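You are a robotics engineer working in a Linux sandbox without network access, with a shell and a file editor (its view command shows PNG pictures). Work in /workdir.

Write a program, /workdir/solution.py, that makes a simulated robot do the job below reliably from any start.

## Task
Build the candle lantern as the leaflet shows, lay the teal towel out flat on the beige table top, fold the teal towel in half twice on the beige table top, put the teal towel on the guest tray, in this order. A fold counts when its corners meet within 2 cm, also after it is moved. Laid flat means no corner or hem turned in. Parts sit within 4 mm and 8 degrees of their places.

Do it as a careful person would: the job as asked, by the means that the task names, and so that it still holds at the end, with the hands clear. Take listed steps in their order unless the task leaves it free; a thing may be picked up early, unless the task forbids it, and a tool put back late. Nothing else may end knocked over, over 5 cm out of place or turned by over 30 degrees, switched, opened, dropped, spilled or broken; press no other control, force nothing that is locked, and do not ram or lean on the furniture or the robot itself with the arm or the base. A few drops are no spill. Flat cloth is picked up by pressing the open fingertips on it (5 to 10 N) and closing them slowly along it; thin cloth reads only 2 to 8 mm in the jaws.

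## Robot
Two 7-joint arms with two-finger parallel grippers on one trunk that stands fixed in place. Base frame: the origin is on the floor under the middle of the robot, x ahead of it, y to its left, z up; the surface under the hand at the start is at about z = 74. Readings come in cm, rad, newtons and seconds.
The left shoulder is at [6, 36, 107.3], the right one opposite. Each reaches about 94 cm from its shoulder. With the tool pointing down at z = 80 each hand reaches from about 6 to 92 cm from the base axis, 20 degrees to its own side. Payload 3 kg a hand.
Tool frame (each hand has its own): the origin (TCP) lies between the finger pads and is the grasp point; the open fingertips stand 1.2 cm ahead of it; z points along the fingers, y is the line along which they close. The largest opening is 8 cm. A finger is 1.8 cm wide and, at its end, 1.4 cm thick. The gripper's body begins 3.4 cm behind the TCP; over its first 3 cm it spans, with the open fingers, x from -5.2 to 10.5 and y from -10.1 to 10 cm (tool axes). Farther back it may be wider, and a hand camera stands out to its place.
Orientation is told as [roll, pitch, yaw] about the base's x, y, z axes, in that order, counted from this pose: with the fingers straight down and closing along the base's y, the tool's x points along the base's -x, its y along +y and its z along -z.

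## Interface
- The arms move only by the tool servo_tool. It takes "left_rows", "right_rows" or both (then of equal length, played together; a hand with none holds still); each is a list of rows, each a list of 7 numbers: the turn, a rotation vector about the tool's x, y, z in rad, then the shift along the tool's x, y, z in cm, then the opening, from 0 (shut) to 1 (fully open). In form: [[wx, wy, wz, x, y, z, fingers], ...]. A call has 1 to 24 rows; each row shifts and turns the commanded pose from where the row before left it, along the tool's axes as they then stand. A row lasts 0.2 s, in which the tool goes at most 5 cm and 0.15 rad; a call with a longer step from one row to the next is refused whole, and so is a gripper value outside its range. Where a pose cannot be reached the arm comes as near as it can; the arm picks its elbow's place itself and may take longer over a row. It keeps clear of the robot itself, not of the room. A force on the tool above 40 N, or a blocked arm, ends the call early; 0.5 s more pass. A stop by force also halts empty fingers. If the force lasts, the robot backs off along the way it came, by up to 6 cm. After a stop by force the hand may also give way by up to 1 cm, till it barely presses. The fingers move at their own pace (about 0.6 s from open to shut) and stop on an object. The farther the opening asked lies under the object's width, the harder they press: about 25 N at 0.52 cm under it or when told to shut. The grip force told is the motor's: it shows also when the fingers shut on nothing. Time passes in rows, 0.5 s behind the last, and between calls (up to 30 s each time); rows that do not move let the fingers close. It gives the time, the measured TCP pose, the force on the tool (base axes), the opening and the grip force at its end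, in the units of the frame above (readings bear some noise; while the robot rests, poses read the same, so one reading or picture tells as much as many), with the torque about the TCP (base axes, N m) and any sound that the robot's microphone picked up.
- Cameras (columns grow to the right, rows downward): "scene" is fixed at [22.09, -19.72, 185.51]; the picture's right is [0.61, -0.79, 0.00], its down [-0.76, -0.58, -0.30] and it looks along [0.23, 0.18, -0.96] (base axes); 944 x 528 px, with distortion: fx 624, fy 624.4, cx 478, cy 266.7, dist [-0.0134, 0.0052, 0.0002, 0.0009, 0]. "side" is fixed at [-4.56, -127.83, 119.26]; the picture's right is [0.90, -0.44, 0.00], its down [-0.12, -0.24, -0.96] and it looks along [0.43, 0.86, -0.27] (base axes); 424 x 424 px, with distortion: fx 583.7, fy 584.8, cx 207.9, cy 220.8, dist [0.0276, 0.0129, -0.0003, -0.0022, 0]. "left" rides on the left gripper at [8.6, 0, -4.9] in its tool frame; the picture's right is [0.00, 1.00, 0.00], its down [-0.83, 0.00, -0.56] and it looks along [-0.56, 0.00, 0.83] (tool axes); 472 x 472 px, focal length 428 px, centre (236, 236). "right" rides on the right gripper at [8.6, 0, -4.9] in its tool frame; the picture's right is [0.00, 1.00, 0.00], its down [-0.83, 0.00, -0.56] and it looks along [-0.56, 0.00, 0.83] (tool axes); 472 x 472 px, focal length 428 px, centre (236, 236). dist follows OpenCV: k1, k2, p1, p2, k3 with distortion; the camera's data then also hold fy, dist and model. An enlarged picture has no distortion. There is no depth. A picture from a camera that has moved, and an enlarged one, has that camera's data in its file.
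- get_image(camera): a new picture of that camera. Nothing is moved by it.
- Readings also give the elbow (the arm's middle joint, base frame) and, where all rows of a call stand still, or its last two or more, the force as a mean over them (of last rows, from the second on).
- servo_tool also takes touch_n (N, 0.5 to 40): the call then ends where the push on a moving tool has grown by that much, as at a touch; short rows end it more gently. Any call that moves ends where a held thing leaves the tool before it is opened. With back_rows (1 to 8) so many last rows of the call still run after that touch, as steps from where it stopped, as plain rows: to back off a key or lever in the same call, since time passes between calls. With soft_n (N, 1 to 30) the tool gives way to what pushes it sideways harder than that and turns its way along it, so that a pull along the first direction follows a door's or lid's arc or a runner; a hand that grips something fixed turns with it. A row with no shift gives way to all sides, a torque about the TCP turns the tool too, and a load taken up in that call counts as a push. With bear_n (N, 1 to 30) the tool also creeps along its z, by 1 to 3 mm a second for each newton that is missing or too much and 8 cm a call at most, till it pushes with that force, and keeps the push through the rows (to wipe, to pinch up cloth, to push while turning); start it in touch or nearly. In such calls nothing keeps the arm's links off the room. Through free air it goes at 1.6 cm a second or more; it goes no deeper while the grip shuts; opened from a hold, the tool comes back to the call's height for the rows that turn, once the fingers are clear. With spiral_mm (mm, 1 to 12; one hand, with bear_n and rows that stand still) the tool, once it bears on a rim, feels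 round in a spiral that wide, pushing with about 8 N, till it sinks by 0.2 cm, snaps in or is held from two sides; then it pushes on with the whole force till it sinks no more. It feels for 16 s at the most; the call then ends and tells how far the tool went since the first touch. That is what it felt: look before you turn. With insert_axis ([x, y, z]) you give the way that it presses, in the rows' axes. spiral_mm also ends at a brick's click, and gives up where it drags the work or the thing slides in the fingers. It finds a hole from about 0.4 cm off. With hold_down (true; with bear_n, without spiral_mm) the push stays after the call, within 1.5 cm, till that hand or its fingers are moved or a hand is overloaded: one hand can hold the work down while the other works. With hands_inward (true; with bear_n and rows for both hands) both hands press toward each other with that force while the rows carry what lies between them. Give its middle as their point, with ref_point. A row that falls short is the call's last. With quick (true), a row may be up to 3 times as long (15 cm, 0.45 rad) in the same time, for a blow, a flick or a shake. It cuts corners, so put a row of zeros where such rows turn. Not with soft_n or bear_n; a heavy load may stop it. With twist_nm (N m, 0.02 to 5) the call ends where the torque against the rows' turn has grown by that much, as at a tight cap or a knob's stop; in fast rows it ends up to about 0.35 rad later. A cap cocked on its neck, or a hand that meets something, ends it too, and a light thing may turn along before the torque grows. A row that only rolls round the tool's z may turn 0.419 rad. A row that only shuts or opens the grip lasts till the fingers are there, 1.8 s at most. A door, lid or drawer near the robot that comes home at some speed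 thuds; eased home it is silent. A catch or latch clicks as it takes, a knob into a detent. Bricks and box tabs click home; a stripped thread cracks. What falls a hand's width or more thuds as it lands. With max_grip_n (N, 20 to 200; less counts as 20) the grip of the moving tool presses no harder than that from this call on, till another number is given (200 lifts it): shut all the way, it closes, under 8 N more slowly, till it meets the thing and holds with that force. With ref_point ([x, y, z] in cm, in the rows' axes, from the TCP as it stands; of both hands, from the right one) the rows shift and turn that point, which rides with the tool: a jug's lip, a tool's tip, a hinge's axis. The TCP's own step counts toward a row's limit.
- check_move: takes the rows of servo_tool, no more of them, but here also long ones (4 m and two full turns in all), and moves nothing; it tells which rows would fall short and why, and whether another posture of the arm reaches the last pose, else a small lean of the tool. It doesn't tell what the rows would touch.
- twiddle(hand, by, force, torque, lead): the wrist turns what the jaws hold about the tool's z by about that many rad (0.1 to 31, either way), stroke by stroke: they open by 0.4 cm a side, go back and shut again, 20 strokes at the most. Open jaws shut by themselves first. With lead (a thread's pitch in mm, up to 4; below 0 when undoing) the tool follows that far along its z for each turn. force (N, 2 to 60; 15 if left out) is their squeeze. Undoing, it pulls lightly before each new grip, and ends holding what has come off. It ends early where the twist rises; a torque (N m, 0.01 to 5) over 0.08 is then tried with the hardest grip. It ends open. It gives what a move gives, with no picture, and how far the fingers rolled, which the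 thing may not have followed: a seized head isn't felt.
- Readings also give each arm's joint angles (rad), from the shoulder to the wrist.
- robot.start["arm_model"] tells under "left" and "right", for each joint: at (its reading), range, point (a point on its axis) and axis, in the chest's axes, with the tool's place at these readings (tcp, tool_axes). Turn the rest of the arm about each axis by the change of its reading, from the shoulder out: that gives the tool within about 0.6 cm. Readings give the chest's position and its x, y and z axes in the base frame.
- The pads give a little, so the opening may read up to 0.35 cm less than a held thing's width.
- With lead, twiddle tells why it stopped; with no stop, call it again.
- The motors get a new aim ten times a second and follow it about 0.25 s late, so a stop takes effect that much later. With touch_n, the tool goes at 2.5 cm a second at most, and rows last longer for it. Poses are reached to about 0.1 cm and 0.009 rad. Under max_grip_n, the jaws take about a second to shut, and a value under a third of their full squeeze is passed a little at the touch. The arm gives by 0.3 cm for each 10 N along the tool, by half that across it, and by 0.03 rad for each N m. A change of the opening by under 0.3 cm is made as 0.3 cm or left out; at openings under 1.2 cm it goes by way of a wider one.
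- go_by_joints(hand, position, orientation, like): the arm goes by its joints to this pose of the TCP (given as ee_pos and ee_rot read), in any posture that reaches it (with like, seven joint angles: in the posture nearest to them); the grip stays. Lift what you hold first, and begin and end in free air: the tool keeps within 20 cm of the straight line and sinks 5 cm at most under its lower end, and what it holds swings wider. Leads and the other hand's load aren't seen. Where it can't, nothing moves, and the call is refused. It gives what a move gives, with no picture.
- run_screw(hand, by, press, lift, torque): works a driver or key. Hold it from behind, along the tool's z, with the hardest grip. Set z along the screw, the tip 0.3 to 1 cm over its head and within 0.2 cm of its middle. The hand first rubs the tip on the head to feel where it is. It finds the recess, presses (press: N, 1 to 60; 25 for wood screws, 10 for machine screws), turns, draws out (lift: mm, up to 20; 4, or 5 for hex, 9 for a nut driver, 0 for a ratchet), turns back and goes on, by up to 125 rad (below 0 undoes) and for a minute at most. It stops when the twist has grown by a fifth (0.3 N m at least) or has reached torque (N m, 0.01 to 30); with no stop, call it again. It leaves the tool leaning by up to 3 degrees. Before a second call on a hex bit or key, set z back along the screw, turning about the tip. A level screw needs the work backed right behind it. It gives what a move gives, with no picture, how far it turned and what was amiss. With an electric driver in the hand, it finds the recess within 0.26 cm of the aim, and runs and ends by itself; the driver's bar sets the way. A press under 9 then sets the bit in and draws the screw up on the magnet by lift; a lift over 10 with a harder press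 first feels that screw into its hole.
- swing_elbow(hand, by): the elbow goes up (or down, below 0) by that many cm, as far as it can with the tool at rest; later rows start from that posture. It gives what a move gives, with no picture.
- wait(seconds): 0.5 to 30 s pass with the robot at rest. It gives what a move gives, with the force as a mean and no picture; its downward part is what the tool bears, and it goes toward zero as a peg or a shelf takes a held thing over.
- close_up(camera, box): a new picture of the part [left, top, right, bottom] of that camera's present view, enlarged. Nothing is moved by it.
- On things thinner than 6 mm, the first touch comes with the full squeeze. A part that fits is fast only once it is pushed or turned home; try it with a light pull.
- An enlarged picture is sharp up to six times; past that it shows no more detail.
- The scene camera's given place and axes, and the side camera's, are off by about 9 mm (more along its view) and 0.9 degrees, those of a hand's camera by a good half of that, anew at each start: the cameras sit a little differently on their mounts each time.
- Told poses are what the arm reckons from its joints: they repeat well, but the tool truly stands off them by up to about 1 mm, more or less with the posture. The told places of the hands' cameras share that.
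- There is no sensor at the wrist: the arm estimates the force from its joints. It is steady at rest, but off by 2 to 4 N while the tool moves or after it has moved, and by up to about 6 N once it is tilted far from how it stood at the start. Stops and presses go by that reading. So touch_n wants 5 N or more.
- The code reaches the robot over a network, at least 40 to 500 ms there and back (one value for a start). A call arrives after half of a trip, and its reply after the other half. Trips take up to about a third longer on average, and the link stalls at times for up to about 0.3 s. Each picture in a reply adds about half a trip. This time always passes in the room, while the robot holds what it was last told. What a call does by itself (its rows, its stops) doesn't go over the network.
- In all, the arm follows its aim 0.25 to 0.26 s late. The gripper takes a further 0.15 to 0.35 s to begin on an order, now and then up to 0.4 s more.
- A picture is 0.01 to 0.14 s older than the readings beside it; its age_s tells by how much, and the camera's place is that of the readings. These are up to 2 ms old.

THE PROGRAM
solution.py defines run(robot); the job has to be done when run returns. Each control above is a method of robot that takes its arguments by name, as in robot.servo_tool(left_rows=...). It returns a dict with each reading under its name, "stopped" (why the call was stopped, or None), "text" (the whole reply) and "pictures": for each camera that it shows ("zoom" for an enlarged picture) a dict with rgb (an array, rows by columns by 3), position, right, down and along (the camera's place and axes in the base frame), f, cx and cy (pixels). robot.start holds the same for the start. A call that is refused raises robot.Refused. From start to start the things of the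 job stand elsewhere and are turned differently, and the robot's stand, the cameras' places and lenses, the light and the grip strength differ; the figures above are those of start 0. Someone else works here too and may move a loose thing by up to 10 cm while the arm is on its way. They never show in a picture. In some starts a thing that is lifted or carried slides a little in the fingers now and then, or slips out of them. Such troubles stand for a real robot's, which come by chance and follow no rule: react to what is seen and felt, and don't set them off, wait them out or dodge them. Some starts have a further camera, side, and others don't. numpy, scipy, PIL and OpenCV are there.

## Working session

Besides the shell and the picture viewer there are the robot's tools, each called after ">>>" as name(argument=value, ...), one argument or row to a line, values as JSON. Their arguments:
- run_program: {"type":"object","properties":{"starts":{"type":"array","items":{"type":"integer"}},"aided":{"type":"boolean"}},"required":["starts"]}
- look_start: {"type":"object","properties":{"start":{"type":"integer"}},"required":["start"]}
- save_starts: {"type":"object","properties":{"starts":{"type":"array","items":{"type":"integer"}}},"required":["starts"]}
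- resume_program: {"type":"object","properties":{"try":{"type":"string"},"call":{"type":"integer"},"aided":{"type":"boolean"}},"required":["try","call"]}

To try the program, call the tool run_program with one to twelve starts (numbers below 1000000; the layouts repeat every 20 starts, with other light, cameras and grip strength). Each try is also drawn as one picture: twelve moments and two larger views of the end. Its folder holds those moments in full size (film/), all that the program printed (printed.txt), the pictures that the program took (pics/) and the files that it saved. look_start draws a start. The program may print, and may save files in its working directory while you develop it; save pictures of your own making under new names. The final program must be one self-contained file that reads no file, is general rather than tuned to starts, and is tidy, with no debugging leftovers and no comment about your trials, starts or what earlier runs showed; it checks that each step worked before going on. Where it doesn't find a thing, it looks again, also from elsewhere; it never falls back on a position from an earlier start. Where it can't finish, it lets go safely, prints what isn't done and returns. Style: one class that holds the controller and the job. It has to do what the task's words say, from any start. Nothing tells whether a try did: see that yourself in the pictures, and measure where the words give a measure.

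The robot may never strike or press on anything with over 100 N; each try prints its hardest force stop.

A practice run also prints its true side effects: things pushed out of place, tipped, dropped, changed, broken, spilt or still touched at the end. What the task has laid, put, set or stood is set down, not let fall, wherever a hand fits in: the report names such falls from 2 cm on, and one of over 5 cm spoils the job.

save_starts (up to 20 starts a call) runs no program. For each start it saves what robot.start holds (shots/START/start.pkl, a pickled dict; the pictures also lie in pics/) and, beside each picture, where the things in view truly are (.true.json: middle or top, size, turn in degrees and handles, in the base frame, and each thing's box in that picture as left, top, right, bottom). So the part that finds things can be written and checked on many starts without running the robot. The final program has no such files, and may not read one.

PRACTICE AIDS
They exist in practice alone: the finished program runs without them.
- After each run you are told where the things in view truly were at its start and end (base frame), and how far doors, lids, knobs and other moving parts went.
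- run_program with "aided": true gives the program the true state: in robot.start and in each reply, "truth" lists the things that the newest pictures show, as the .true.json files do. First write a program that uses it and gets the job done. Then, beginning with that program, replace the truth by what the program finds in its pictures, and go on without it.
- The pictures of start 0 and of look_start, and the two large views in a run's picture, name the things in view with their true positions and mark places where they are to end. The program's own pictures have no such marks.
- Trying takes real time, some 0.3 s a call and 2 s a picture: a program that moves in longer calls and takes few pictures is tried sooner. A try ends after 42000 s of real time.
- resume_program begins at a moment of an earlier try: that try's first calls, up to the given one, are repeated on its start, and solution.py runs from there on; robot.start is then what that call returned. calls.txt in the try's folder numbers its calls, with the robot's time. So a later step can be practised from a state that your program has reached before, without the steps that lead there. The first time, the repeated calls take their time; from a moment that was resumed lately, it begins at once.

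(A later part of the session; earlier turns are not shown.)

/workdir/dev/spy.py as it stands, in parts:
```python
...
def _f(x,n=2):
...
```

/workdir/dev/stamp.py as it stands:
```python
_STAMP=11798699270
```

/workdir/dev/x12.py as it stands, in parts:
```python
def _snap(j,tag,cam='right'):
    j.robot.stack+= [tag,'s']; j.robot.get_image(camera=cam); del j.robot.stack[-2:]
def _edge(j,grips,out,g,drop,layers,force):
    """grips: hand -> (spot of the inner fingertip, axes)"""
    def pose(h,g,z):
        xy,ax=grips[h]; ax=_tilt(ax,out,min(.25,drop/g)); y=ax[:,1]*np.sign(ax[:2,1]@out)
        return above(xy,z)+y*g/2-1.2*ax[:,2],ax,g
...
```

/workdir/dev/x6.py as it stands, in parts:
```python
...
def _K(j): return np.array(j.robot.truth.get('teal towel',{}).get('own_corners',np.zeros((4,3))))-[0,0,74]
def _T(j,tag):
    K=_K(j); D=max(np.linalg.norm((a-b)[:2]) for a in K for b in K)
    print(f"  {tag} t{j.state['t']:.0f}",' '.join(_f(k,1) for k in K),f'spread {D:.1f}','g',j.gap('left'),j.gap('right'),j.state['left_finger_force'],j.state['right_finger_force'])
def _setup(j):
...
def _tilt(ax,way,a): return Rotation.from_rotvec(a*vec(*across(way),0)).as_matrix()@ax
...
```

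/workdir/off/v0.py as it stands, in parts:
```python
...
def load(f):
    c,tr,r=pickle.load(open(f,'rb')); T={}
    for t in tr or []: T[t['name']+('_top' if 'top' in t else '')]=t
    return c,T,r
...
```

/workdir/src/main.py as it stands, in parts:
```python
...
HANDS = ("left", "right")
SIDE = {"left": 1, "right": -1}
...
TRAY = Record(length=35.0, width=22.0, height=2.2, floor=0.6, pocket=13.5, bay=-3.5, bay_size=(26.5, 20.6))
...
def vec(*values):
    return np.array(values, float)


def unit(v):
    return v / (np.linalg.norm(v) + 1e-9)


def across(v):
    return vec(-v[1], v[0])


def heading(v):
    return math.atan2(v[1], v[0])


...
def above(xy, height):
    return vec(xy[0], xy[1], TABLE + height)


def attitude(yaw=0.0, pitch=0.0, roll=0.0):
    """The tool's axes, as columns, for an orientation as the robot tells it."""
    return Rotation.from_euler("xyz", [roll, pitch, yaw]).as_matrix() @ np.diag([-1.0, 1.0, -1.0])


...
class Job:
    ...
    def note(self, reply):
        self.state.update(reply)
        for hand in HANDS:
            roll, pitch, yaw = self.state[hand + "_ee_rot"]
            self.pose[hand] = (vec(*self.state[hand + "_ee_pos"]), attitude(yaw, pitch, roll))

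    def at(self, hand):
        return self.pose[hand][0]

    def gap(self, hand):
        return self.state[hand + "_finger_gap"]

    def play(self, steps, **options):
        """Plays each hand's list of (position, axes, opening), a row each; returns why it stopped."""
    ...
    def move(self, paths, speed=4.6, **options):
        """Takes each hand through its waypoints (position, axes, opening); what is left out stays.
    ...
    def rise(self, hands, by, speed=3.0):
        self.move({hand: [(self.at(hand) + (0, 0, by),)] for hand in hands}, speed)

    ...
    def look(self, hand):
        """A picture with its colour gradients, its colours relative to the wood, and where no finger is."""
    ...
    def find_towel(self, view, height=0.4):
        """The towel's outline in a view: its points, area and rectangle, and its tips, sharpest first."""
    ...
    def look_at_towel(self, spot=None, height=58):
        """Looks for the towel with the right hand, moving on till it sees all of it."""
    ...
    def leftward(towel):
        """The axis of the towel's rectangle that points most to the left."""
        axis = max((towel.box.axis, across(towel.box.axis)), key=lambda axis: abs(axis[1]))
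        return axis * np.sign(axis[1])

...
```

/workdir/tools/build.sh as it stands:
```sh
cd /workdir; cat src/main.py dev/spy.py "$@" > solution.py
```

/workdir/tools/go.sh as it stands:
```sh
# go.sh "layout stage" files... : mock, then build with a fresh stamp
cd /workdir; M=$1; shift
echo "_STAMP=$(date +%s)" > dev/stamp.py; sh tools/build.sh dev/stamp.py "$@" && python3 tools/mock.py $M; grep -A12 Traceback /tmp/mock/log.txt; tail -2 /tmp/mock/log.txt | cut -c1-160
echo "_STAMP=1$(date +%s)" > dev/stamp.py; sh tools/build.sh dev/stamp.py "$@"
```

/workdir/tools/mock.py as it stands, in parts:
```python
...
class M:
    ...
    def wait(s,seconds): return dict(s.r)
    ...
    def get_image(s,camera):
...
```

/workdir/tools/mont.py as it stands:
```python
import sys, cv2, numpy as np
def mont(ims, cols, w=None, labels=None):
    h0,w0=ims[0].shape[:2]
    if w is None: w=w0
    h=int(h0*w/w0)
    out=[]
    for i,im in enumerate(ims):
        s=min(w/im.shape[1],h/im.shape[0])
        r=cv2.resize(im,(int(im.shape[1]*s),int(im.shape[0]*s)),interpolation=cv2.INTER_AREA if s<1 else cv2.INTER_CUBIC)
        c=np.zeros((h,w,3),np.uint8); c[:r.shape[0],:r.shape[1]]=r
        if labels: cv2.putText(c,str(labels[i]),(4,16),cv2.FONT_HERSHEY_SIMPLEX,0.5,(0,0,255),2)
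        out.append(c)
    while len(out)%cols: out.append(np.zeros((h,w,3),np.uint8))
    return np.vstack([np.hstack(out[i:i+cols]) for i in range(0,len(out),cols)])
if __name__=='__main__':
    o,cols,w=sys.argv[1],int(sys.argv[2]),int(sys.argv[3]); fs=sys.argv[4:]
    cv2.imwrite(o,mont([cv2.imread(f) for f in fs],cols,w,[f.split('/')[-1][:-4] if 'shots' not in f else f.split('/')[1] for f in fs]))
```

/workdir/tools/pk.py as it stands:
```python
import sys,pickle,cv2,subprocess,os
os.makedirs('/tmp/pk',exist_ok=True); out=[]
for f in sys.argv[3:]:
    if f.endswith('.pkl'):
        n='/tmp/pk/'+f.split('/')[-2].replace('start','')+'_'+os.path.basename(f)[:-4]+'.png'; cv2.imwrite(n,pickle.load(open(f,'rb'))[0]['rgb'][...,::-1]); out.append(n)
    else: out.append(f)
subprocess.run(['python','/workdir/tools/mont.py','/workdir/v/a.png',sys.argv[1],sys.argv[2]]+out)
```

View /workdir/v/a.png

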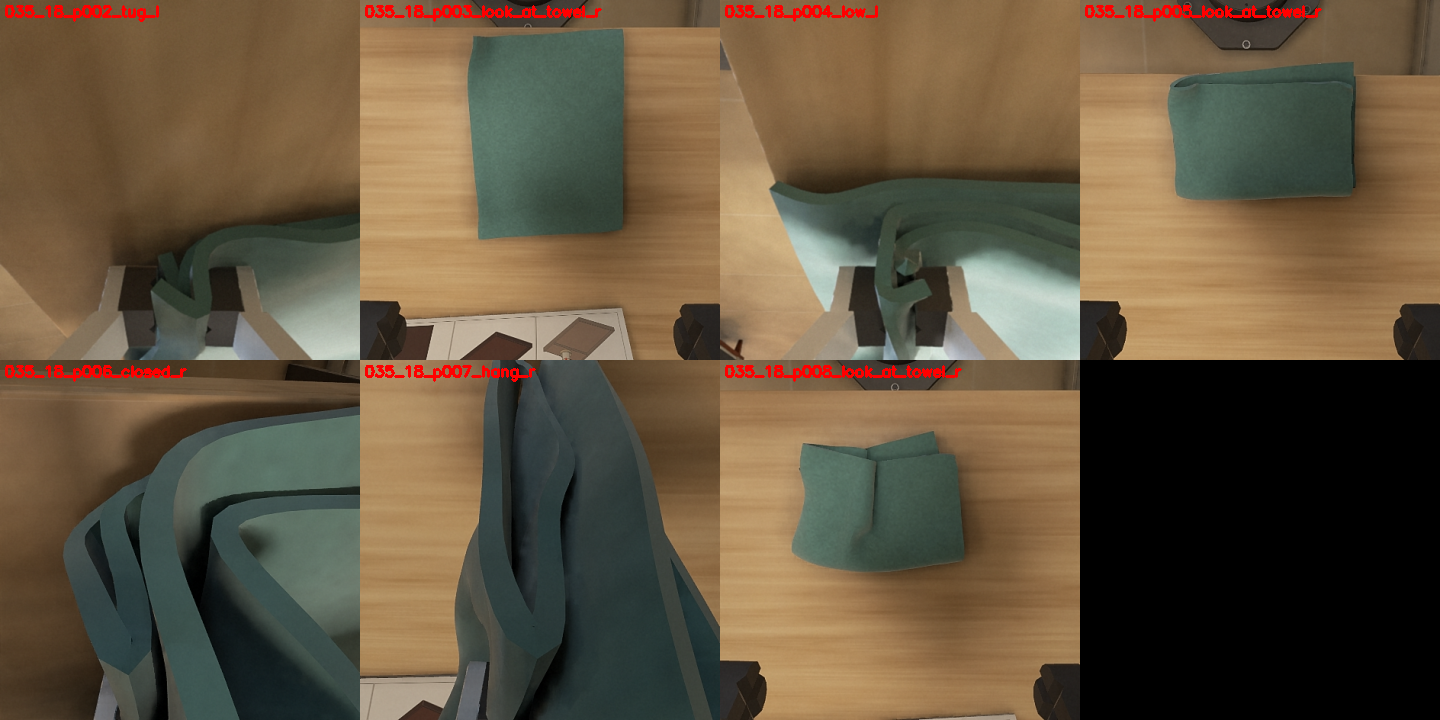

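```bash
cd /workdir
python3 - <<'E'
import pickle
s=pickle.load(open('/workdir/shots/18/start.pkl','rb'))
for k,p in s['pictures'].items(): print(k,p['rgb'].shape,p['position'],p['along'],p['f'])
E
cat > dev/x14.py <<'E'
def _zoom(j,xy,cam='scene',r=20):
    p=j.robot.start['pictures'].get(cam) or j.cams.get(cam)
    if not p: return
    d=np.array([p['right'],p['down'],p['along']])@(above(xy,3)-p['position']); u,v=p['cx']+p['f']*d[0]/d[2],p['cy']+p['f']*d[1]/d[2]; w=p['f']*r/d[2]; H,W=p['rgb'].shape[:2]
    try:
        x=j.robot.close_up(camera=cam,box=[int(max(0,u-w)),int(max(0,v-w)),int(min(W,u+w)),int(min(H,v+w))]); j.robot.n+=1
        _pickle.dump((dict(x['pictures']['zoom']),x.get('truth'),{}),open(f'p{j.robot.n:03d}_zoom_{cam}.pkl','wb'))
    except Exception as e: print('zoom',e)
def _flip(j,half,V):
    grips,base={},{}; axis=j.leftward(half); out=-across(axis); A,O=((half.points-half.box.middle)@np.c_[axis,out]).T
    for h,along in(('left',half.box.width/2-V.a),('right',V.b-half.box.width/2)):
        ax=attitude(heading(axis)-math.pi/2-SIDE[h]*math.pi/2,-.25); b=half.box.middle+along*axis
        hi=np.percentile(O[np.abs(A-along)<1],99); grips[h]=(b+(hi-V.m2)*out,ax); base[h]=b+hi*out-1.2*ax[:2,2]
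    _edge(j,grips,out,V.m2+.8,.6,2,V.force)
    P=lambda pts:{h:[(above(base[h]+s*out,z),_tilt(grips[h][1],-out,r)) for s,z,r in pts] for h in HANDS}
    j.move(P(V.lift),3.5); j.note(j.robot.wait(seconds=1.5)); _T(j,'hang'); print('   TCP',_f(j.at('left'),1),_f(j.pose['left'][1][:,2]),j.state['left_joint angles'],j.state['right_joint angles'])
    if min(j.gap(h) for h in HANDS)<.55: raise RuntimeError('one layer')
    j.move(P(V.lay),4.8); _T(j,'J'); j.move(P(V.drag),3); _T(j,'laid'); print('   TCP',_f(j.at('left'),1))
    K=_K(j); hem=(K[1][0]+K[2][0])/2 if K[2][2]>-1 else j.at('left')[0]+24.3; d=hem-base['left'][0]; print('   hem',_f(hem),'from TCP',_f(hem-j.at('left')[0]))
    for h in HANDS: base[h]=base[h]+d*out
    j.move(P(V.back),2.5); _T(j,'low'); print('   TCP',_f(j.at('left'),1)); _snap(j,'low','left')
    j.play({h:[(j.at(h)+(*(out*(g-1)/2),0),j.pose[h][1],g) for g in np.linspace(1.6,V.wide,7)] for h in HANDS}); _T(j,'open'); _snap(j,'open','left')
    for h in HANDS: j.held[h]=None
    j.rise(HANDS,10,2); _T(j,'gone')
    return j.look_at_towel((base['left']+base['right'])/2-8*out,42)
def _sled(j,p,V):
    axis=j.leftward(p); out=across(axis); A,O=((p.points-p.box.middle)@np.c_[axis,out]).T
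    inner=p.box.middle+V.k*axis+(np.percentile(O[np.abs(A-V.k)<1.5],99)-V.m)*out; yaw=heading(axis); print('   inner',_f(inner))
    _edge(j,{'right':(inner,attitude(yaw))},out,V.m+.8,1.2,4,V.kforce); _snap(j,'closed'); xy=j.at('right')[:2]; _zoom(j,xy)
    bay=j.tray.middle+TRAY.bay*j.tray.axis+(-V.k,0); end=math.pi
    pts=[(xy+1*out,4.5,yaw),(xy+(-4,-3),5,yaw+.4),(xy+(-5,-9),5,yaw+1),(xy+(-3,-16),5,end),(bay+(0,22),5,end),(bay+(0,17),V.Z,end)]
    j.move({'right':[(above(q,z),attitude(y)) for q,z,y in pts]},2); _T(j,'before rim'); _snap(j,'rim'); _zoom(j,j.at('right')[:2]); print(j.state['right_joint angles'])
    j.move({'right':[(above(bay+(0,7),V.Z),),(above(bay+(0,3),V.Z),)]},2); _T(j,'on rim'); _zoom(j,j.at('right')[:2])
    e=V.m-1-7.5
    j.move({'right':[(above(bay+(0,e-1),V.Z-1.5),),(above(bay+(0,e-1.5),5),)]},1.5); _T(j,'in')
    j.move({'right':[(above(bay+(0,e-1.5),3.4),)]},0.5,touch_n=6); _T(j,'down')
    j.play({'right':[(j.at('right')+(0,-(g-1.8)/2,0),j.pose['right'][1],g) for g in np.linspace(2.2,V.m+1,8)]}); j.held['right']=None
    j.rise(['right'],8,2); _T(j,'placed')
    return j.look_at_towel(bay,42)
def _job(j):
    _setup(j); j.cams={'scene':j.robot.r.get_image(camera='scene')['pictures']['scene']}; half=j.find_towel(j.look('right')); _T(j,'half')
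    r=.9
    V=Record(a=2.5,b=3.0,m2=4.6,force=10,lift=[(-5,4,-.1),(-9,13,.2),(-12,24,.6),(-6,30,r),(-1,29,r)],lay=[(-4,27.5,r),(-12,24.5,r),(-21,16,.7)],drag=[(-27,8,.2),(-31,4.8,0)],
        back=[(-24,4.8,0),(-21,5.8,0),(-16,7,0),(-9,7,0),(-5,5,0),(-3.7,3.4,0)],wide=5.5,k=1.5,m=5.5,kforce=10,Z=8.5)
    _sled(j,_flip(j,half,V),V)
E
sh tools/go.sh "18 3" dev/x6.py dev/x12.py dev/x14.py; cut -c1-250 /tmp/mock/log.txt | grep -A1 -E "hang|zoom" | head -30
```

```text
scene (528, 944, 3) [ 70.95 -35.5  183.86] [-0.1753  0.1929 -0.9654] 450.0
right (472, 472, 3) [ 47.74 -30.16 105.85] [ 0.5649  0.002  -0.8252] 427.6
left (472, 472, 3) [ 47.7   14.61 102.5 ] [ 5.637e-01  7.000e-04 -8.260e-01] 427.6
side (424, 424, 3) [  34.94 -104.98  112.12] [ 0.2177  0.9194 -0.3277] 452.1
59s #35 look_at_towel  -> towel(area 339 22.6x15.0 at [59.4 -53.7] ax [-1.00 0.00] tips [48 -60]108 [48 -46]108 [71 -46]108 [71 -61]115) v7 T 
END 59.199999999999996 real 0
  hang t13 [0.0 0.0 -74.0] [0.0 0.0 -74.0] [0.0 0.0 -74.0] [0.0 0.0 -74.0] spread 0.0 g 1.6 1.6 0.1 0.0
   TCP [72.3 -10.6 103.0] [0.74 -0.29 -0.60] [0.319, 0.113, 0.084, 2.187, -0.012, 0.841, 0.41] [0.089, -0.045, 0.024, 2.292, 0.0, 0.894, 0.112]
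--
zoom 'M' object has no attribute 'close_up'
  before rim t44 [0.0 0.0 -74.0] [0.0 0.0 -74.0] [0.0 0.0 -74.0] [0.0 0.0 -74.0] spread 0.0 g 8.0 1.6 0.1 0.0
zoom 'M' object has no attribute 'close_up'
[0.089, -0.045, 0.024, 2.292, 0.0, 0.894, 0.112]
--
zoom 'M' object has no attribute 'close_up'
  in t48 [0.0 0.0 -74.0] [0.0 0.0 -74.0] [0.0 0.0 -74.0] [0.0 0.0 -74.0] spread 0.0 g 8.0 1.6 0.1 0.0
```

```bash
cd /workdir; python3 - <<'E'
s=open('dev/x14.py').read()
s=s.replace("j.cams={'scene':j.robot.r.get_image(camera='scene')['pictures']['scene']}","j.cams={'side':dict(position=vec(34.94,-104.98,112.12),along=vec(.2177,.9194,-.3277),right=unit(vec(.9194,-.2177,0)),down=np.cross(vec(.2177,.9194,-.3277),unit(vec(.9194,-.2177,0))),f=452,cx=212,cy=212,rgb=np.zeros((424,424)))}")
s=s.replace("cam='scene',r=20","cam='side',r=17").replace("; _zoom(j,xy)\n","\n").replace("_snap(j,'rim'); ","")
s=s.replace("_T(j,'in')","_T(j,'in'); _zoom(j,bay)").replace("_T(j,'J');","_T(j,'J'); _zoom(j,(58,-6),r=20);").replace("j.move(P(V.lay),4.8); _T(j,'J'); _zoom(j,(58,-6),r=20); j.move(P(V.drag),3);","j.move(P(V.lay+V.drag),4.8);")
open('dev/x14.py','w').write(s)
E
sh tools/go.sh "18 3" dev/x6.py dev/x12.py dev/x14.py
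```

```text
58s #33 look_at_towel  -> towel(area 339 22.6x15.0 at [59.4 -53.7] ax [-1.00 0.00] tips [48 -60]108 [48 -46]108 [71 -46]108 [71 -61]115) v6 T 
END 58.300000000000004 real 0
```

>>> resume_program(
  try="runs/020_start18",
  call=154,
  aided=true,
)

```text
start 18: the program ran to its end; ended at 360 s after 43 calls; force stops 0; side effects: none; picture: runs/036_start18/film.png
truly, at the start (base frame, cm): brass candle cup middle [45.7, 14.0, 75.1], turned 26.0 degrees; votive candle middle [77.5, 14.0, 76.7], turned 110.0 degrees; amber glass chimney middle [68.1, 30.9, 78.2], turned -30.0 degrees; teal towel middle [64.9, -14.2, 76.1], its own corners [[61.0, -8.5, 74.3], [74.8, -5.3, 75.4], [67.1, -28.9, 74.3], [53.9, -10.4, 75.0]], 28% lying open; beige table top top [73.4, -14.0, 74.0], turned -90.0 degrees; guest tray top [56.9, -48.5, 74.6], turned -90.0 degrees; guest tray middle [60.4, -48.5, 75.1], turned -90.0 degrees; leaflet middle [93.0, -2.0, 87.3], turned -86.0 degrees
truly, at the end (base frame, cm): brass candle cup middle [73.8, -48.9, 75.7], turned 27.0 degrees; votive candle middle [73.8, -48.8, 77.7], turned 112.0 degrees; amber glass chimney middle [73.8, -48.8, 79.2], turned -28.0 degrees; teal towel middle [55.9, -49.7, 75.8], its own corners [[44.0, -46.4, 76.7], [44.2, -44.5, 74.9], [44.8, -42.9, 75.5], [44.6, -46.1, 75.8]], 27% lying open; beige table top top [73.4, -14.0, 74.0], turned -90.0 degrees; guest tray top [56.7, -49.4, 74.6], turned -89.0 degrees; guest tray middle [60.3, -49.3, 75.1], turned -89.0 degrees
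```

```bash
cd /workdir; d=$(ls -d runs/*|tail -1); cut -c1-200 $d/log.txt; python3 tools/pk.py 4 360 $d/p00[2-9]*.pkl
```

```text
  half t284 [69.8 16.3 0.8] [40.2 16.2 0.7] [40.2 15.3 0.3] [69.8 15.6 0.3] spread 29.6 g 7.99 7.99 0.0 0.0
   inner tip z {lef:1.08 rig:1.09}
  closed t296 [66.8 15.9 1.6] [40.8 16.3 0.7] [40.7 15.4 0.3] [66.3 15.1 0.2] spread 26.1 g 0.96 0.91 26.4 25.7
   TCP ['[66.3 14.3 75.8]', '[66.7 -3.9 75.9]']
  hang t301 [69.1 16.1 29.0] [70.1 17.2 2.0] [72.3 16.3 1.4] [70.4 15.2 27.7] spread 3.2 g 0.84 0.79 22.8 23.7
   TCP [68.9 14.5 102.5] [0.76 -0.25 -0.61] [0.258, 0.279, 0.117, 2.272, 0.201, -0.333, -1.559] [1.065, 0.461, -0.728, 2.079, -0.538, -0.251, -0.571]
   SHORT left [] [39.0 14.5 78.8] [49.9 14.3 91.0] [1.082, 0.227, -0.595, 2.789, -0.003, -0.574, -1.108]
   SHORT right [] [39.1 -3.9 78.8] [49.1 -4.0 90.1] [1.705, 0.524, -1.077, 2.615, -0.304, -0.461, -0.483]
  laid t304 [50.2 15.9 17.4] [64.8 16.4 0.3] [66.6 15.3 0.8] [51.2 15.1 15.8] spread 16.4 g 0.86 0.77 23.1 23.6
   TCP [49.9 14.3 91.0]
   hem 65.70 from TCP 15.83
   ELBOW [33.49, 44.0, 122.9]
  low t308 [62.5 16.2 3.6] [65.6 16.1 0.3] [67.3 15.0 0.8] [62.3 15.4 1.5] spread 5.0 g 0.84 0.72 21.7 22.2
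   TCP [62.0 14.6 77.5]
  open t310 [64.4 16.4 3.4] [65.9 16.1 0.3] [67.6 15.0 0.9] [62.9 15.4 1.3] spread 4.7 g 5.54 5.52 0.1 0.6
   ELBOW [30.4, 44.5, 127.19]
  gone t312 [64.7 16.1 3.4] [65.9 16.1 0.3] [67.6 15.0 0.9] [62.9 15.4 1.4] spread 4.7 g 5.52 5.52 0.0 0.0
322s #17 look_at_towel  -> towel(area 371 24.1x16.6 at [59.3 5.3] ax [0.04 1.00] tips [52 18]115 [68 15]118 [66 -5]122 [51 -5]122 [66 17]137) v4 T [64.7 16.1 3.4] [65.9 16.1 0.3] [67.6 15.0 0.9] [62.9
   inner [56.88 6.91]
   inner tip z {rig:1.60}
  closed t334 [64.1 16.3 3.4] [65.2 16.5 0.3] [67.0 15.5 0.9] [62.4 15.7 1.4] spread 4.6 g 7.99 1.39 0.2 25.5
   TCP ['[55.7 7.0 76.2]']
  before rim t341 [44.4 -26.5 2.5] [44.6 -25.4 0.3] [45.2 -23.4 0.9] [46.1 -28.1 1.4] spread 4.8 g 7.99 1.01 0.1 22.0
[-0.955, 0.602, 0.965, 2.34, -0.897, 0.642, -2.435]
  on rim t343 [44.4 -41.7 2.2] [44.4 -39.8 0.9] [44.7 -38.4 2.3] [45.1 -41.3 1.8] spread 3.3 g 7.99 1.01 0.1 21.8
  in t346 [44.3 -46.7 2.6] [44.5 -44.8 0.9] [45.1 -43.2 1.6] [45.0 -46.3 1.8] spread 3.6 g 7.99 1.01 0.1 21.9
  down t347 [44.2 -46.5 2.6] [44.4 -44.7 0.9] [45.0 -43.1 1.5] [44.9 -46.2 1.8] spread 3.5 g 7.99 1.01 0.0 21.1
  placed t351 [44.0 -46.4 2.7] [44.2 -44.5 0.9] [44.8 -42.9 1.5] [44.6 -46.1 1.8] spread 3.6 g 7.99 6.55 0.1 0.0
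   SHORT right ['look_at_towel'] [57.7 -48.5 108.1] [56.1 -52.8 98.7] [-1.552, 1.721, 1.908, 1.998, -1.367, 1.957, -3.641]
   SHORT right ['look_at_towel'] [55.7 -50.3 126.1] [56.0 -52.7 98.8] [-1.552, 1.721, 1.911, 2.002, -1.363, 1.958, -3.639]
   SHORT right ['look_at_towel'] [55.7 -50.3 126.1] [56.1 -52.6 98.9] [-1.546, 1.717, 1.911, 1.995, -1.356, 1.96, -3.643]
   SHORT right ['look_at_towel'] [55.8 -50.3 126.1] [56.0 -52.5 99.1] [-1.548, 1.716, 1.915, 1.997, -1.353, 1.96, -3.641]
   SHORT right ['look_at_towel'] [55.7 -50.3 126.1] [56.1 -52.4 99.2] [-1.545, 1.714, 1.915, 1.997, -1.351, 1.962, -3.646]
359s #43 look_at_towel  -> towel(area 328 24.8x17.8 at [55.0 -50.3] ax [0.99 0.16] CUT tips [46 -60]115 [44 -43]122 [43 -47]130) v13 T [44.0 -46.4 2.7] [44.2 -44.5 0.9] [44.8 -42.9 1.5] [44.6 -46.1 1.
END 359.4 real 662
```

View /workdir/v/a.png

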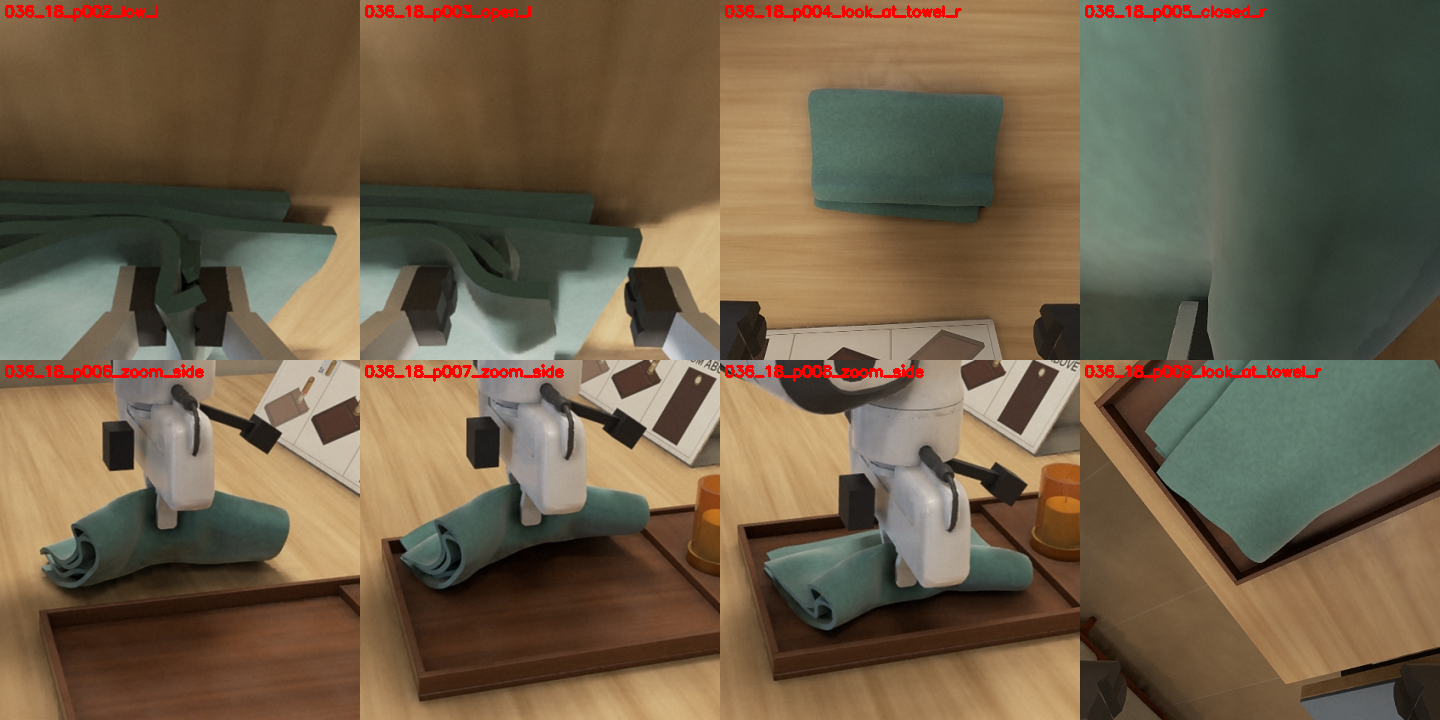

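```bash
cd /workdir
cat > dev/x15.py <<'E'
def _tug(j,half,V,by):
    axis=j.leftward(half); out=-across(axis); A,O=((half.points-half.box.middle)@np.c_[axis,out]).T
    along=half.box.width/2-2.5; ax=attitude(heading(axis)-math.pi,-.25); base=half.box.middle+along*axis
    lo=np.percentile(O[np.abs(A-along)<1],1)
    _edge(j,{'left':(base+(lo+V.mt)*out,ax)},-out,V.mt+.8,V.tdrop,2,V.tforce)
    p=j.at('left').copy()
    j.move({'left':[(p+(*(.5*out),3),),(p+(*(-by*out),3),),(p+(*(-by*out),.5),)]},1); _T(j,'tugged')
    j.play({'left':[(j.at('left')+(*(-out*(g-.7)/2),0),j.pose['left'][1],g) for g in np.linspace(1.4,V.mt+1.5,7)]}); j.held['left']=None
    j.rise(['left'],8); _T(j,'let go')
    return j.look_at_towel(half.box.middle,50)
def _hinge(j,half,V):
    grips,hem={},{}; axis=j.leftward(half); out=-across(axis); A,O=((half.points-half.box.middle)@np.c_[axis,out]).T
    for h,along in(('left',half.box.width/2-V.a),('right',V.b-half.box.width/2)):
        ax=attitude(heading(axis)-math.pi/2-SIDE[h]*math.pi/2,-.25); base=half.box.middle+along*axis
        o=O[np.abs(A-along)<1]; lo,hi=np.percentile(o,[1,99]); print(h,'edges',_f(base+lo*out),_f(base+hi*out))
        grips[h]=(base+(hi-V.m2)*out,ax); hem[h]=base+(hi-29.3)*out-1.2*ax[:2,2]
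    _edge(j,grips,out,V.m2+.8,.6,2,V.force); _snap(j,'closed','left')
    P=lambda pts:{h:[(above(hem[h]+s*out,z),_tilt(grips[h][1],-out,r)) for s,z,r in pts] for h in HANDS}
    j.move(P(V.up),2.5); _T(j,'mid')
    if min(j.gap(h) for h in HANDS)<.55: raise RuntimeError('one layer')
    j.move(P(V.down),2); _T(j,'low'); print('   TCP',_f(j.at('left'),1))
    g0=1.2; j.play({h:[(j.at(h)+(*(out*(g-g0)/2),0),j.pose[h][1],g) for g in np.linspace(1.6,V.wide,7)] for h in HANDS}); _T(j,'open'); _snap(j,'open','left')
    for h in HANDS: j.held[h]=None
    j.move({h:[(j.at(h)+(*(-s*out),z),) for s,z in((3,.5),(6,3),(6,10))] for h in HANDS},2); _T(j,'gone')
    return j.look_at_towel((hem['left']+hem['right'])/2+8*out,42)
def _sled(j,p,V):
    axis=j.leftward(p); out=-across(axis); A,O=((p.points-p.box.middle)@np.c_[axis,out]).T
    inner=p.box.middle+V.k*axis+(np.percentile(O[np.abs(A-V.k)<1.5],99)-V.m)*out; yaw=heading(axis); print('   inner',_f(inner))
    _edge(j,{'right':(inner,attitude(yaw))},out,V.m+.8,1.2,4,V.kforce); xy=j.at('right')[:2]; _zoom(j,xy)
    bay=j.tray.middle+TRAY.bay*j.tray.axis+(V.k,0); R=lambda y,r:_tilt(attitude(y),-vec(math.sin(y),-math.cos(y)),r)
    pts=[(xy+1*out,4.5,yaw,0),(xy+(4,-3),5,yaw-.4,.1),(xy+(5.5,-9),5,yaw-1,.2),(xy+(5.5,-16),5.5,0,.25),(bay+(0,22),6,0,.3),(bay+(0,17),V.Z,0,V.r)]
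    j.move({'right':[(above(q,z),R(y,r)) for q,z,y,r in pts]},2); _T(j,'before rim'); print(_f(j.pose['right'][1][:,2]),j.state['right_joint angles'])
    j.move({'right':[(above(bay+(0,7),V.Z),),(above(bay+(0,3),V.Z),)]},2); _T(j,'on rim'); _zoom(j,j.at('right')[:2])
    e=V.m-1-7.5
    j.move({'right':[(above(bay+(0,e),V.Z-1),),(above(bay+(0,e-1),5),R(0,0))]},1.5); _T(j,'in')
    j.move({'right':[(above(bay+(0,e-1),3.4),)]},0.5,touch_n=6); _T(j,'down')
    j.play({'right':[(j.at('right')+(0,-(g-1.8)/2,0),j.pose['right'][1],g) for g in np.linspace(2.2,V.m+1,8)]}); j.held['right']=None
    j.rise(['right'],8,2); _T(j,'placed'); _snap(j,'placed')
    return j.look_at_towel(bay,42)
_SIDECAM={'side':dict(position=vec(34.94,-104.98,112.12),along=vec(.2177,.9194,-.3277),right=unit(vec(.9194,-.2177,0)),down=np.cross(vec(.2177,.9194,-.3277),unit(vec(.9194,-.2177,0))),f=452,cx=212,cy=212,rgb=np.zeros((424,424)))}
_V=Record(mt=4.0,tdrop=-.05,tforce=8,a=2.5,b=3.0,m2=4.6,force=10,up=[(25,3.5,-.1),(23.4,7.2,0),(20,10.5,0),(15,11.8,0),(10.5,10.9,0)],down=[(6.8,8.0,0),(5.0,5.2,0),(4.6,4.0,0)],wide=5.5,k=1.0,m=5.5,kforce=10,Z=8.5,r=.5)
def _job(j):
    _setup(j); j.cams=_SIDECAM; half=j.find_towel(j.look('right')); _T(j,'half')
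    for _ in range(2):
        K=_K(j); d=K[2][0]-K[1][0]
        if d>.8: break
        half=_tug(j,half,_V,1.4-d)
    _sled(j,_hinge(j,half,_V),_V)
E
sh tools/go.sh "18 3" dev/x6.py dev/x12.py dev/x14.py dev/x15.py; grep -A2 "before rim" /tmp/mock/log.txt | cut -c1-150
```

```text
94s #52 look_at_towel  -> towel(area 343 22.6x15.2 at [62.0 -53.3] ax [-1.00 0.00] tips [51 -60]108 [51 -45]108 [73 -45]108 [73 -60]112) v9 T 
END 93.89999999999998 real 0
  before rim t82 [0.0 0.0 -74.0] [0.0 0.0 -74.0] [0.0 0.0 -74.0] [0.0 0.0 -74.0] spread 0.0 g 8.0 1.6 0.1 0.0
[-0.00 -0.48 -0.88] [0.089, -0.045, 0.024, 2.292, 0.0, 0.894, 0.112]
  on rim t85 [0.0 0.0 -74.0] [0.0 0.0 -74.0] [0.0 0.0 -74.0] [0.0 0.0 -74.0] spread 0.0 g 8.0 1.6 0.1 0.0
```

>>> resume_program(
  try="runs/020_start18",
  call=154,
  aided=true,
)

```text
start 18: the program ran to its end; ended at 390 s after 51 calls; force stops 0; side effects: none; picture: runs/037_start18/film.png
truly, at the start (base frame, cm): brass candle cup middle [45.7, 14.0, 75.1], turned 26.0 degrees; votive candle middle [77.5, 14.0, 76.7], turned 110.0 degrees; amber glass chimney middle [68.1, 30.9, 78.2], turned -30.0 degrees; teal towel middle [64.9, -14.2, 76.1], its own corners [[61.0, -8.5, 74.3], [74.8, -5.3, 75.4], [67.1, -28.9, 74.3], [53.9, -10.4, 75.0]], 28% lying open; beige table top top [73.4, -14.0, 74.0], turned -90.0 degrees; guest tray top [56.9, -48.5, 74.6], turned -90.0 degrees; guest tray middle [60.4, -48.5, 75.1], turned -90.0 degrees; leaflet middle [93.0, -2.0, 87.3], turned -86.0 degrees
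truly, at the end (base frame, cm): brass candle cup middle [73.9, -48.7, 75.7], turned 26.0 degrees; votive candle middle [73.9, -48.6, 77.7], turned 111.0 degrees; amber glass chimney middle [73.9, -48.6, 79.2], turned -29.0 degrees; teal towel middle [57.7, -50.1, 76.0], its own corners [[69.5, -43.9, 75.9], [69.3, -45.6, 75.3], [68.5, -45.0, 74.9], [68.6, -46.5, 77.8]], 25% lying open; beige table top top [73.4, -14.0, 74.0], turned -90.0 degrees; guest tray top [56.8, -48.9, 74.6], turned -89.0 degrees; guest tray middle [60.3, -48.9, 75.1], turned -89.0 degrees
```

```bash
cd /workdir; d=$(ls -d runs/*|tail -1); cut -c1-200 $d/log.txt; python3 tools/pk.py 4 360 $(ls $d/p0*.pkl | tail -n +2)
```

```text
  half t284 [69.8 16.3 0.8] [40.2 16.2 0.7] [40.2 15.3 0.3] [69.8 15.6 0.3] spread 29.6 g 7.99 7.99 0.0 0.0
   inner tip z {lef:0.90}
  closed t296 [69.5 16.5 0.8] [43.0 16.1 2.1] [43.1 15.3 0.2] [69.4 15.8 0.3] spread 26.5 g 1.1 7.99 24.1 0.1
   TCP ['[43.6 14.5 76.0]']
  tugged t298 [67.8 17.5 0.8] [41.6 16.1 2.4] [41.6 15.3 0.4] [67.7 16.9 0.3] spread 26.3 g 1.08 7.99 23.7 0.1
  let go t301 [67.8 17.6 0.8] [38.9 16.3 1.2] [38.4 15.4 0.3] [67.7 16.9 0.3] spread 29.5 g 5.54 7.99 0.0 0.1
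306s #11 look_at_towel  -> towel(area 685 31.0x23.2 at [53.7 5.7] ax [1.00 0.04] tips [39 -4]102 [70 -4]102 [68 18]115 [39 17]123) v2 T [67.8 17.6 0.8] [38.9 16.3 1.2] [38.4 15.4 0.3] [67.7 16.9 0.3] 
   inner tip z {lef:0.82}
  closed t317 [67.5 17.7 0.8] [41.1 16.3 2.0] [41.3 15.5 0.2] [67.4 17.1 0.3] spread 26.4 g 1.08 7.99 25.7 0.1
   TCP ['[41.8 14.6 76.0]']
  tugged t320 [65.3 18.9 0.8] [39.2 16.2 2.3] [39.4 15.4 0.5] [65.3 18.2 0.3] spread 26.2 g 1.1 7.99 26.3 0.1
  let go t323 [65.0 19.1 0.8] [36.4 16.1 0.4] [36.6 15.2 -1.3] [64.9 18.4 0.3] spread 28.8 g 5.52 7.99 0.1 0.1
328s #21 look_at_towel  -> towel(area 681 30.8x23.3 at [51.9 6.3] ax [0.99 0.10] tips [68 -3]106 [38 -4]110 [36 16]112 [65 20]118) v3 T [65.0 19.1 0.8] [36.4 16.1 0.4] [36.6 15.2 -1.3] [64.9 18.4 0.3]
left edges [36.55 13.97] [65.37 16.88]
right edges [37.98 -3.78] [67.57 -0.79]
   inner tip z {lef:1.10 rig:1.10}
  closed t340 [62.3 18.5 1.6] [36.6 16.2 0.4] [36.6 15.3 -1.1] [61.7 17.7 0.2] spread 25.9 g 0.96 0.89 26.4 26.5
   TCP ['[61.8 16.6 75.8]', '[64.2 -1.3 75.9]']
  mid t342 [47.0 17.2 10.4] [36.6 16.2 0.4] [36.6 15.3 -1.1] [46.7 16.4 9.0] spread 10.6 g 0.86 0.84 23.8 26.2
  low t344 [41.3 16.5 3.9] [36.6 16.2 0.4] [36.6 15.3 -1.1] [41.0 15.7 2.4] spread 4.9 g 0.86 0.86 23.1 26.0
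   TCP [40.7 14.7 78.0]
  open t346 [42.9 16.8 4.6] [36.6 16.3 0.3] [36.6 15.4 -1.1] [43.1 16.1 3.2] spread 6.5 g 5.47 5.47 0.1 0.0
  gone t349 [34.8 16.0 1.8] [36.4 16.2 0.3] [36.5 15.3 -1.1] [37.8 15.4 3.5] spread 3.1 g 5.47 5.47 0.1 0.0
359s #35 look_at_towel  -> towel(area 365 23.6x16.6 at [43.6 5.7] ax [-0.09 1.00] tips [35 17]110 [51 18]120 [52 -5]124 [38 -5]146) v6 T [34.8 16.0 1.8] [36.4 16.2 0.3] [36.5 15.3 -1.1] [37.8 15.4 3.5
   inner [45.99 6.88]
   inner tip z {rig:1.62}
  closed t370 [35.3 16.3 1.8] [36.9 16.5 0.4] [36.7 15.6 -0.8] [38.2 15.6 3.5] spread 3.0 g 7.97 1.08 0.0 25.9
   TCP ['[47.3 7.1 76.3]']
  before rim t377 [68.9 -25.7 1.5] [68.6 -27.3 0.7] [67.8 -26.7 0.3] [67.8 -27.8 3.0] spread 2.4 g 7.97 0.96 0.1 24.0
[0.00 -0.49 -0.87] [0.147, 0.424, 0.047, 2.199, -0.771, 0.787, 0.822]
  on rim t380 [69.5 -40.0 2.2] [69.1 -41.7 1.3] [68.3 -41.0 0.9] [68.4 -42.2 3.6] spread 2.5 g 7.97 0.96 0.0 24.0
  in t382 [69.4 -44.6 2.0] [69.1 -46.2 1.3] [68.3 -45.5 0.9] [68.4 -47.1 3.8] spread 2.7 g 7.97 0.94 0.0 23.8
  down t384 [69.6 -44.2 2.0] [69.4 -45.8 1.3] [68.5 -45.2 0.9] [68.6 -46.7 3.8] spread 2.7 g 7.97 0.94 0.0 24.3
  placed t388 [69.5 -43.9 1.9] [69.3 -45.6 1.3] [68.5 -45.0 0.9] [68.6 -46.5 3.8] spread 2.8 g 7.97 6.48 0.0 0.1
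390s #51 look_at_towel  -> towel(area 353 24.0x16.6 at [57.3 -50.2] ax [-0.99 0.15] tips [47 -41]100 [70 -44]110 [67 -59]122 [47 -56]130) v10 T [69.5 -43.9 1.9] [69.3 -45.6 1.3] [68.5 -45.0 0.9] [68.6
END 390.1 real 980
```

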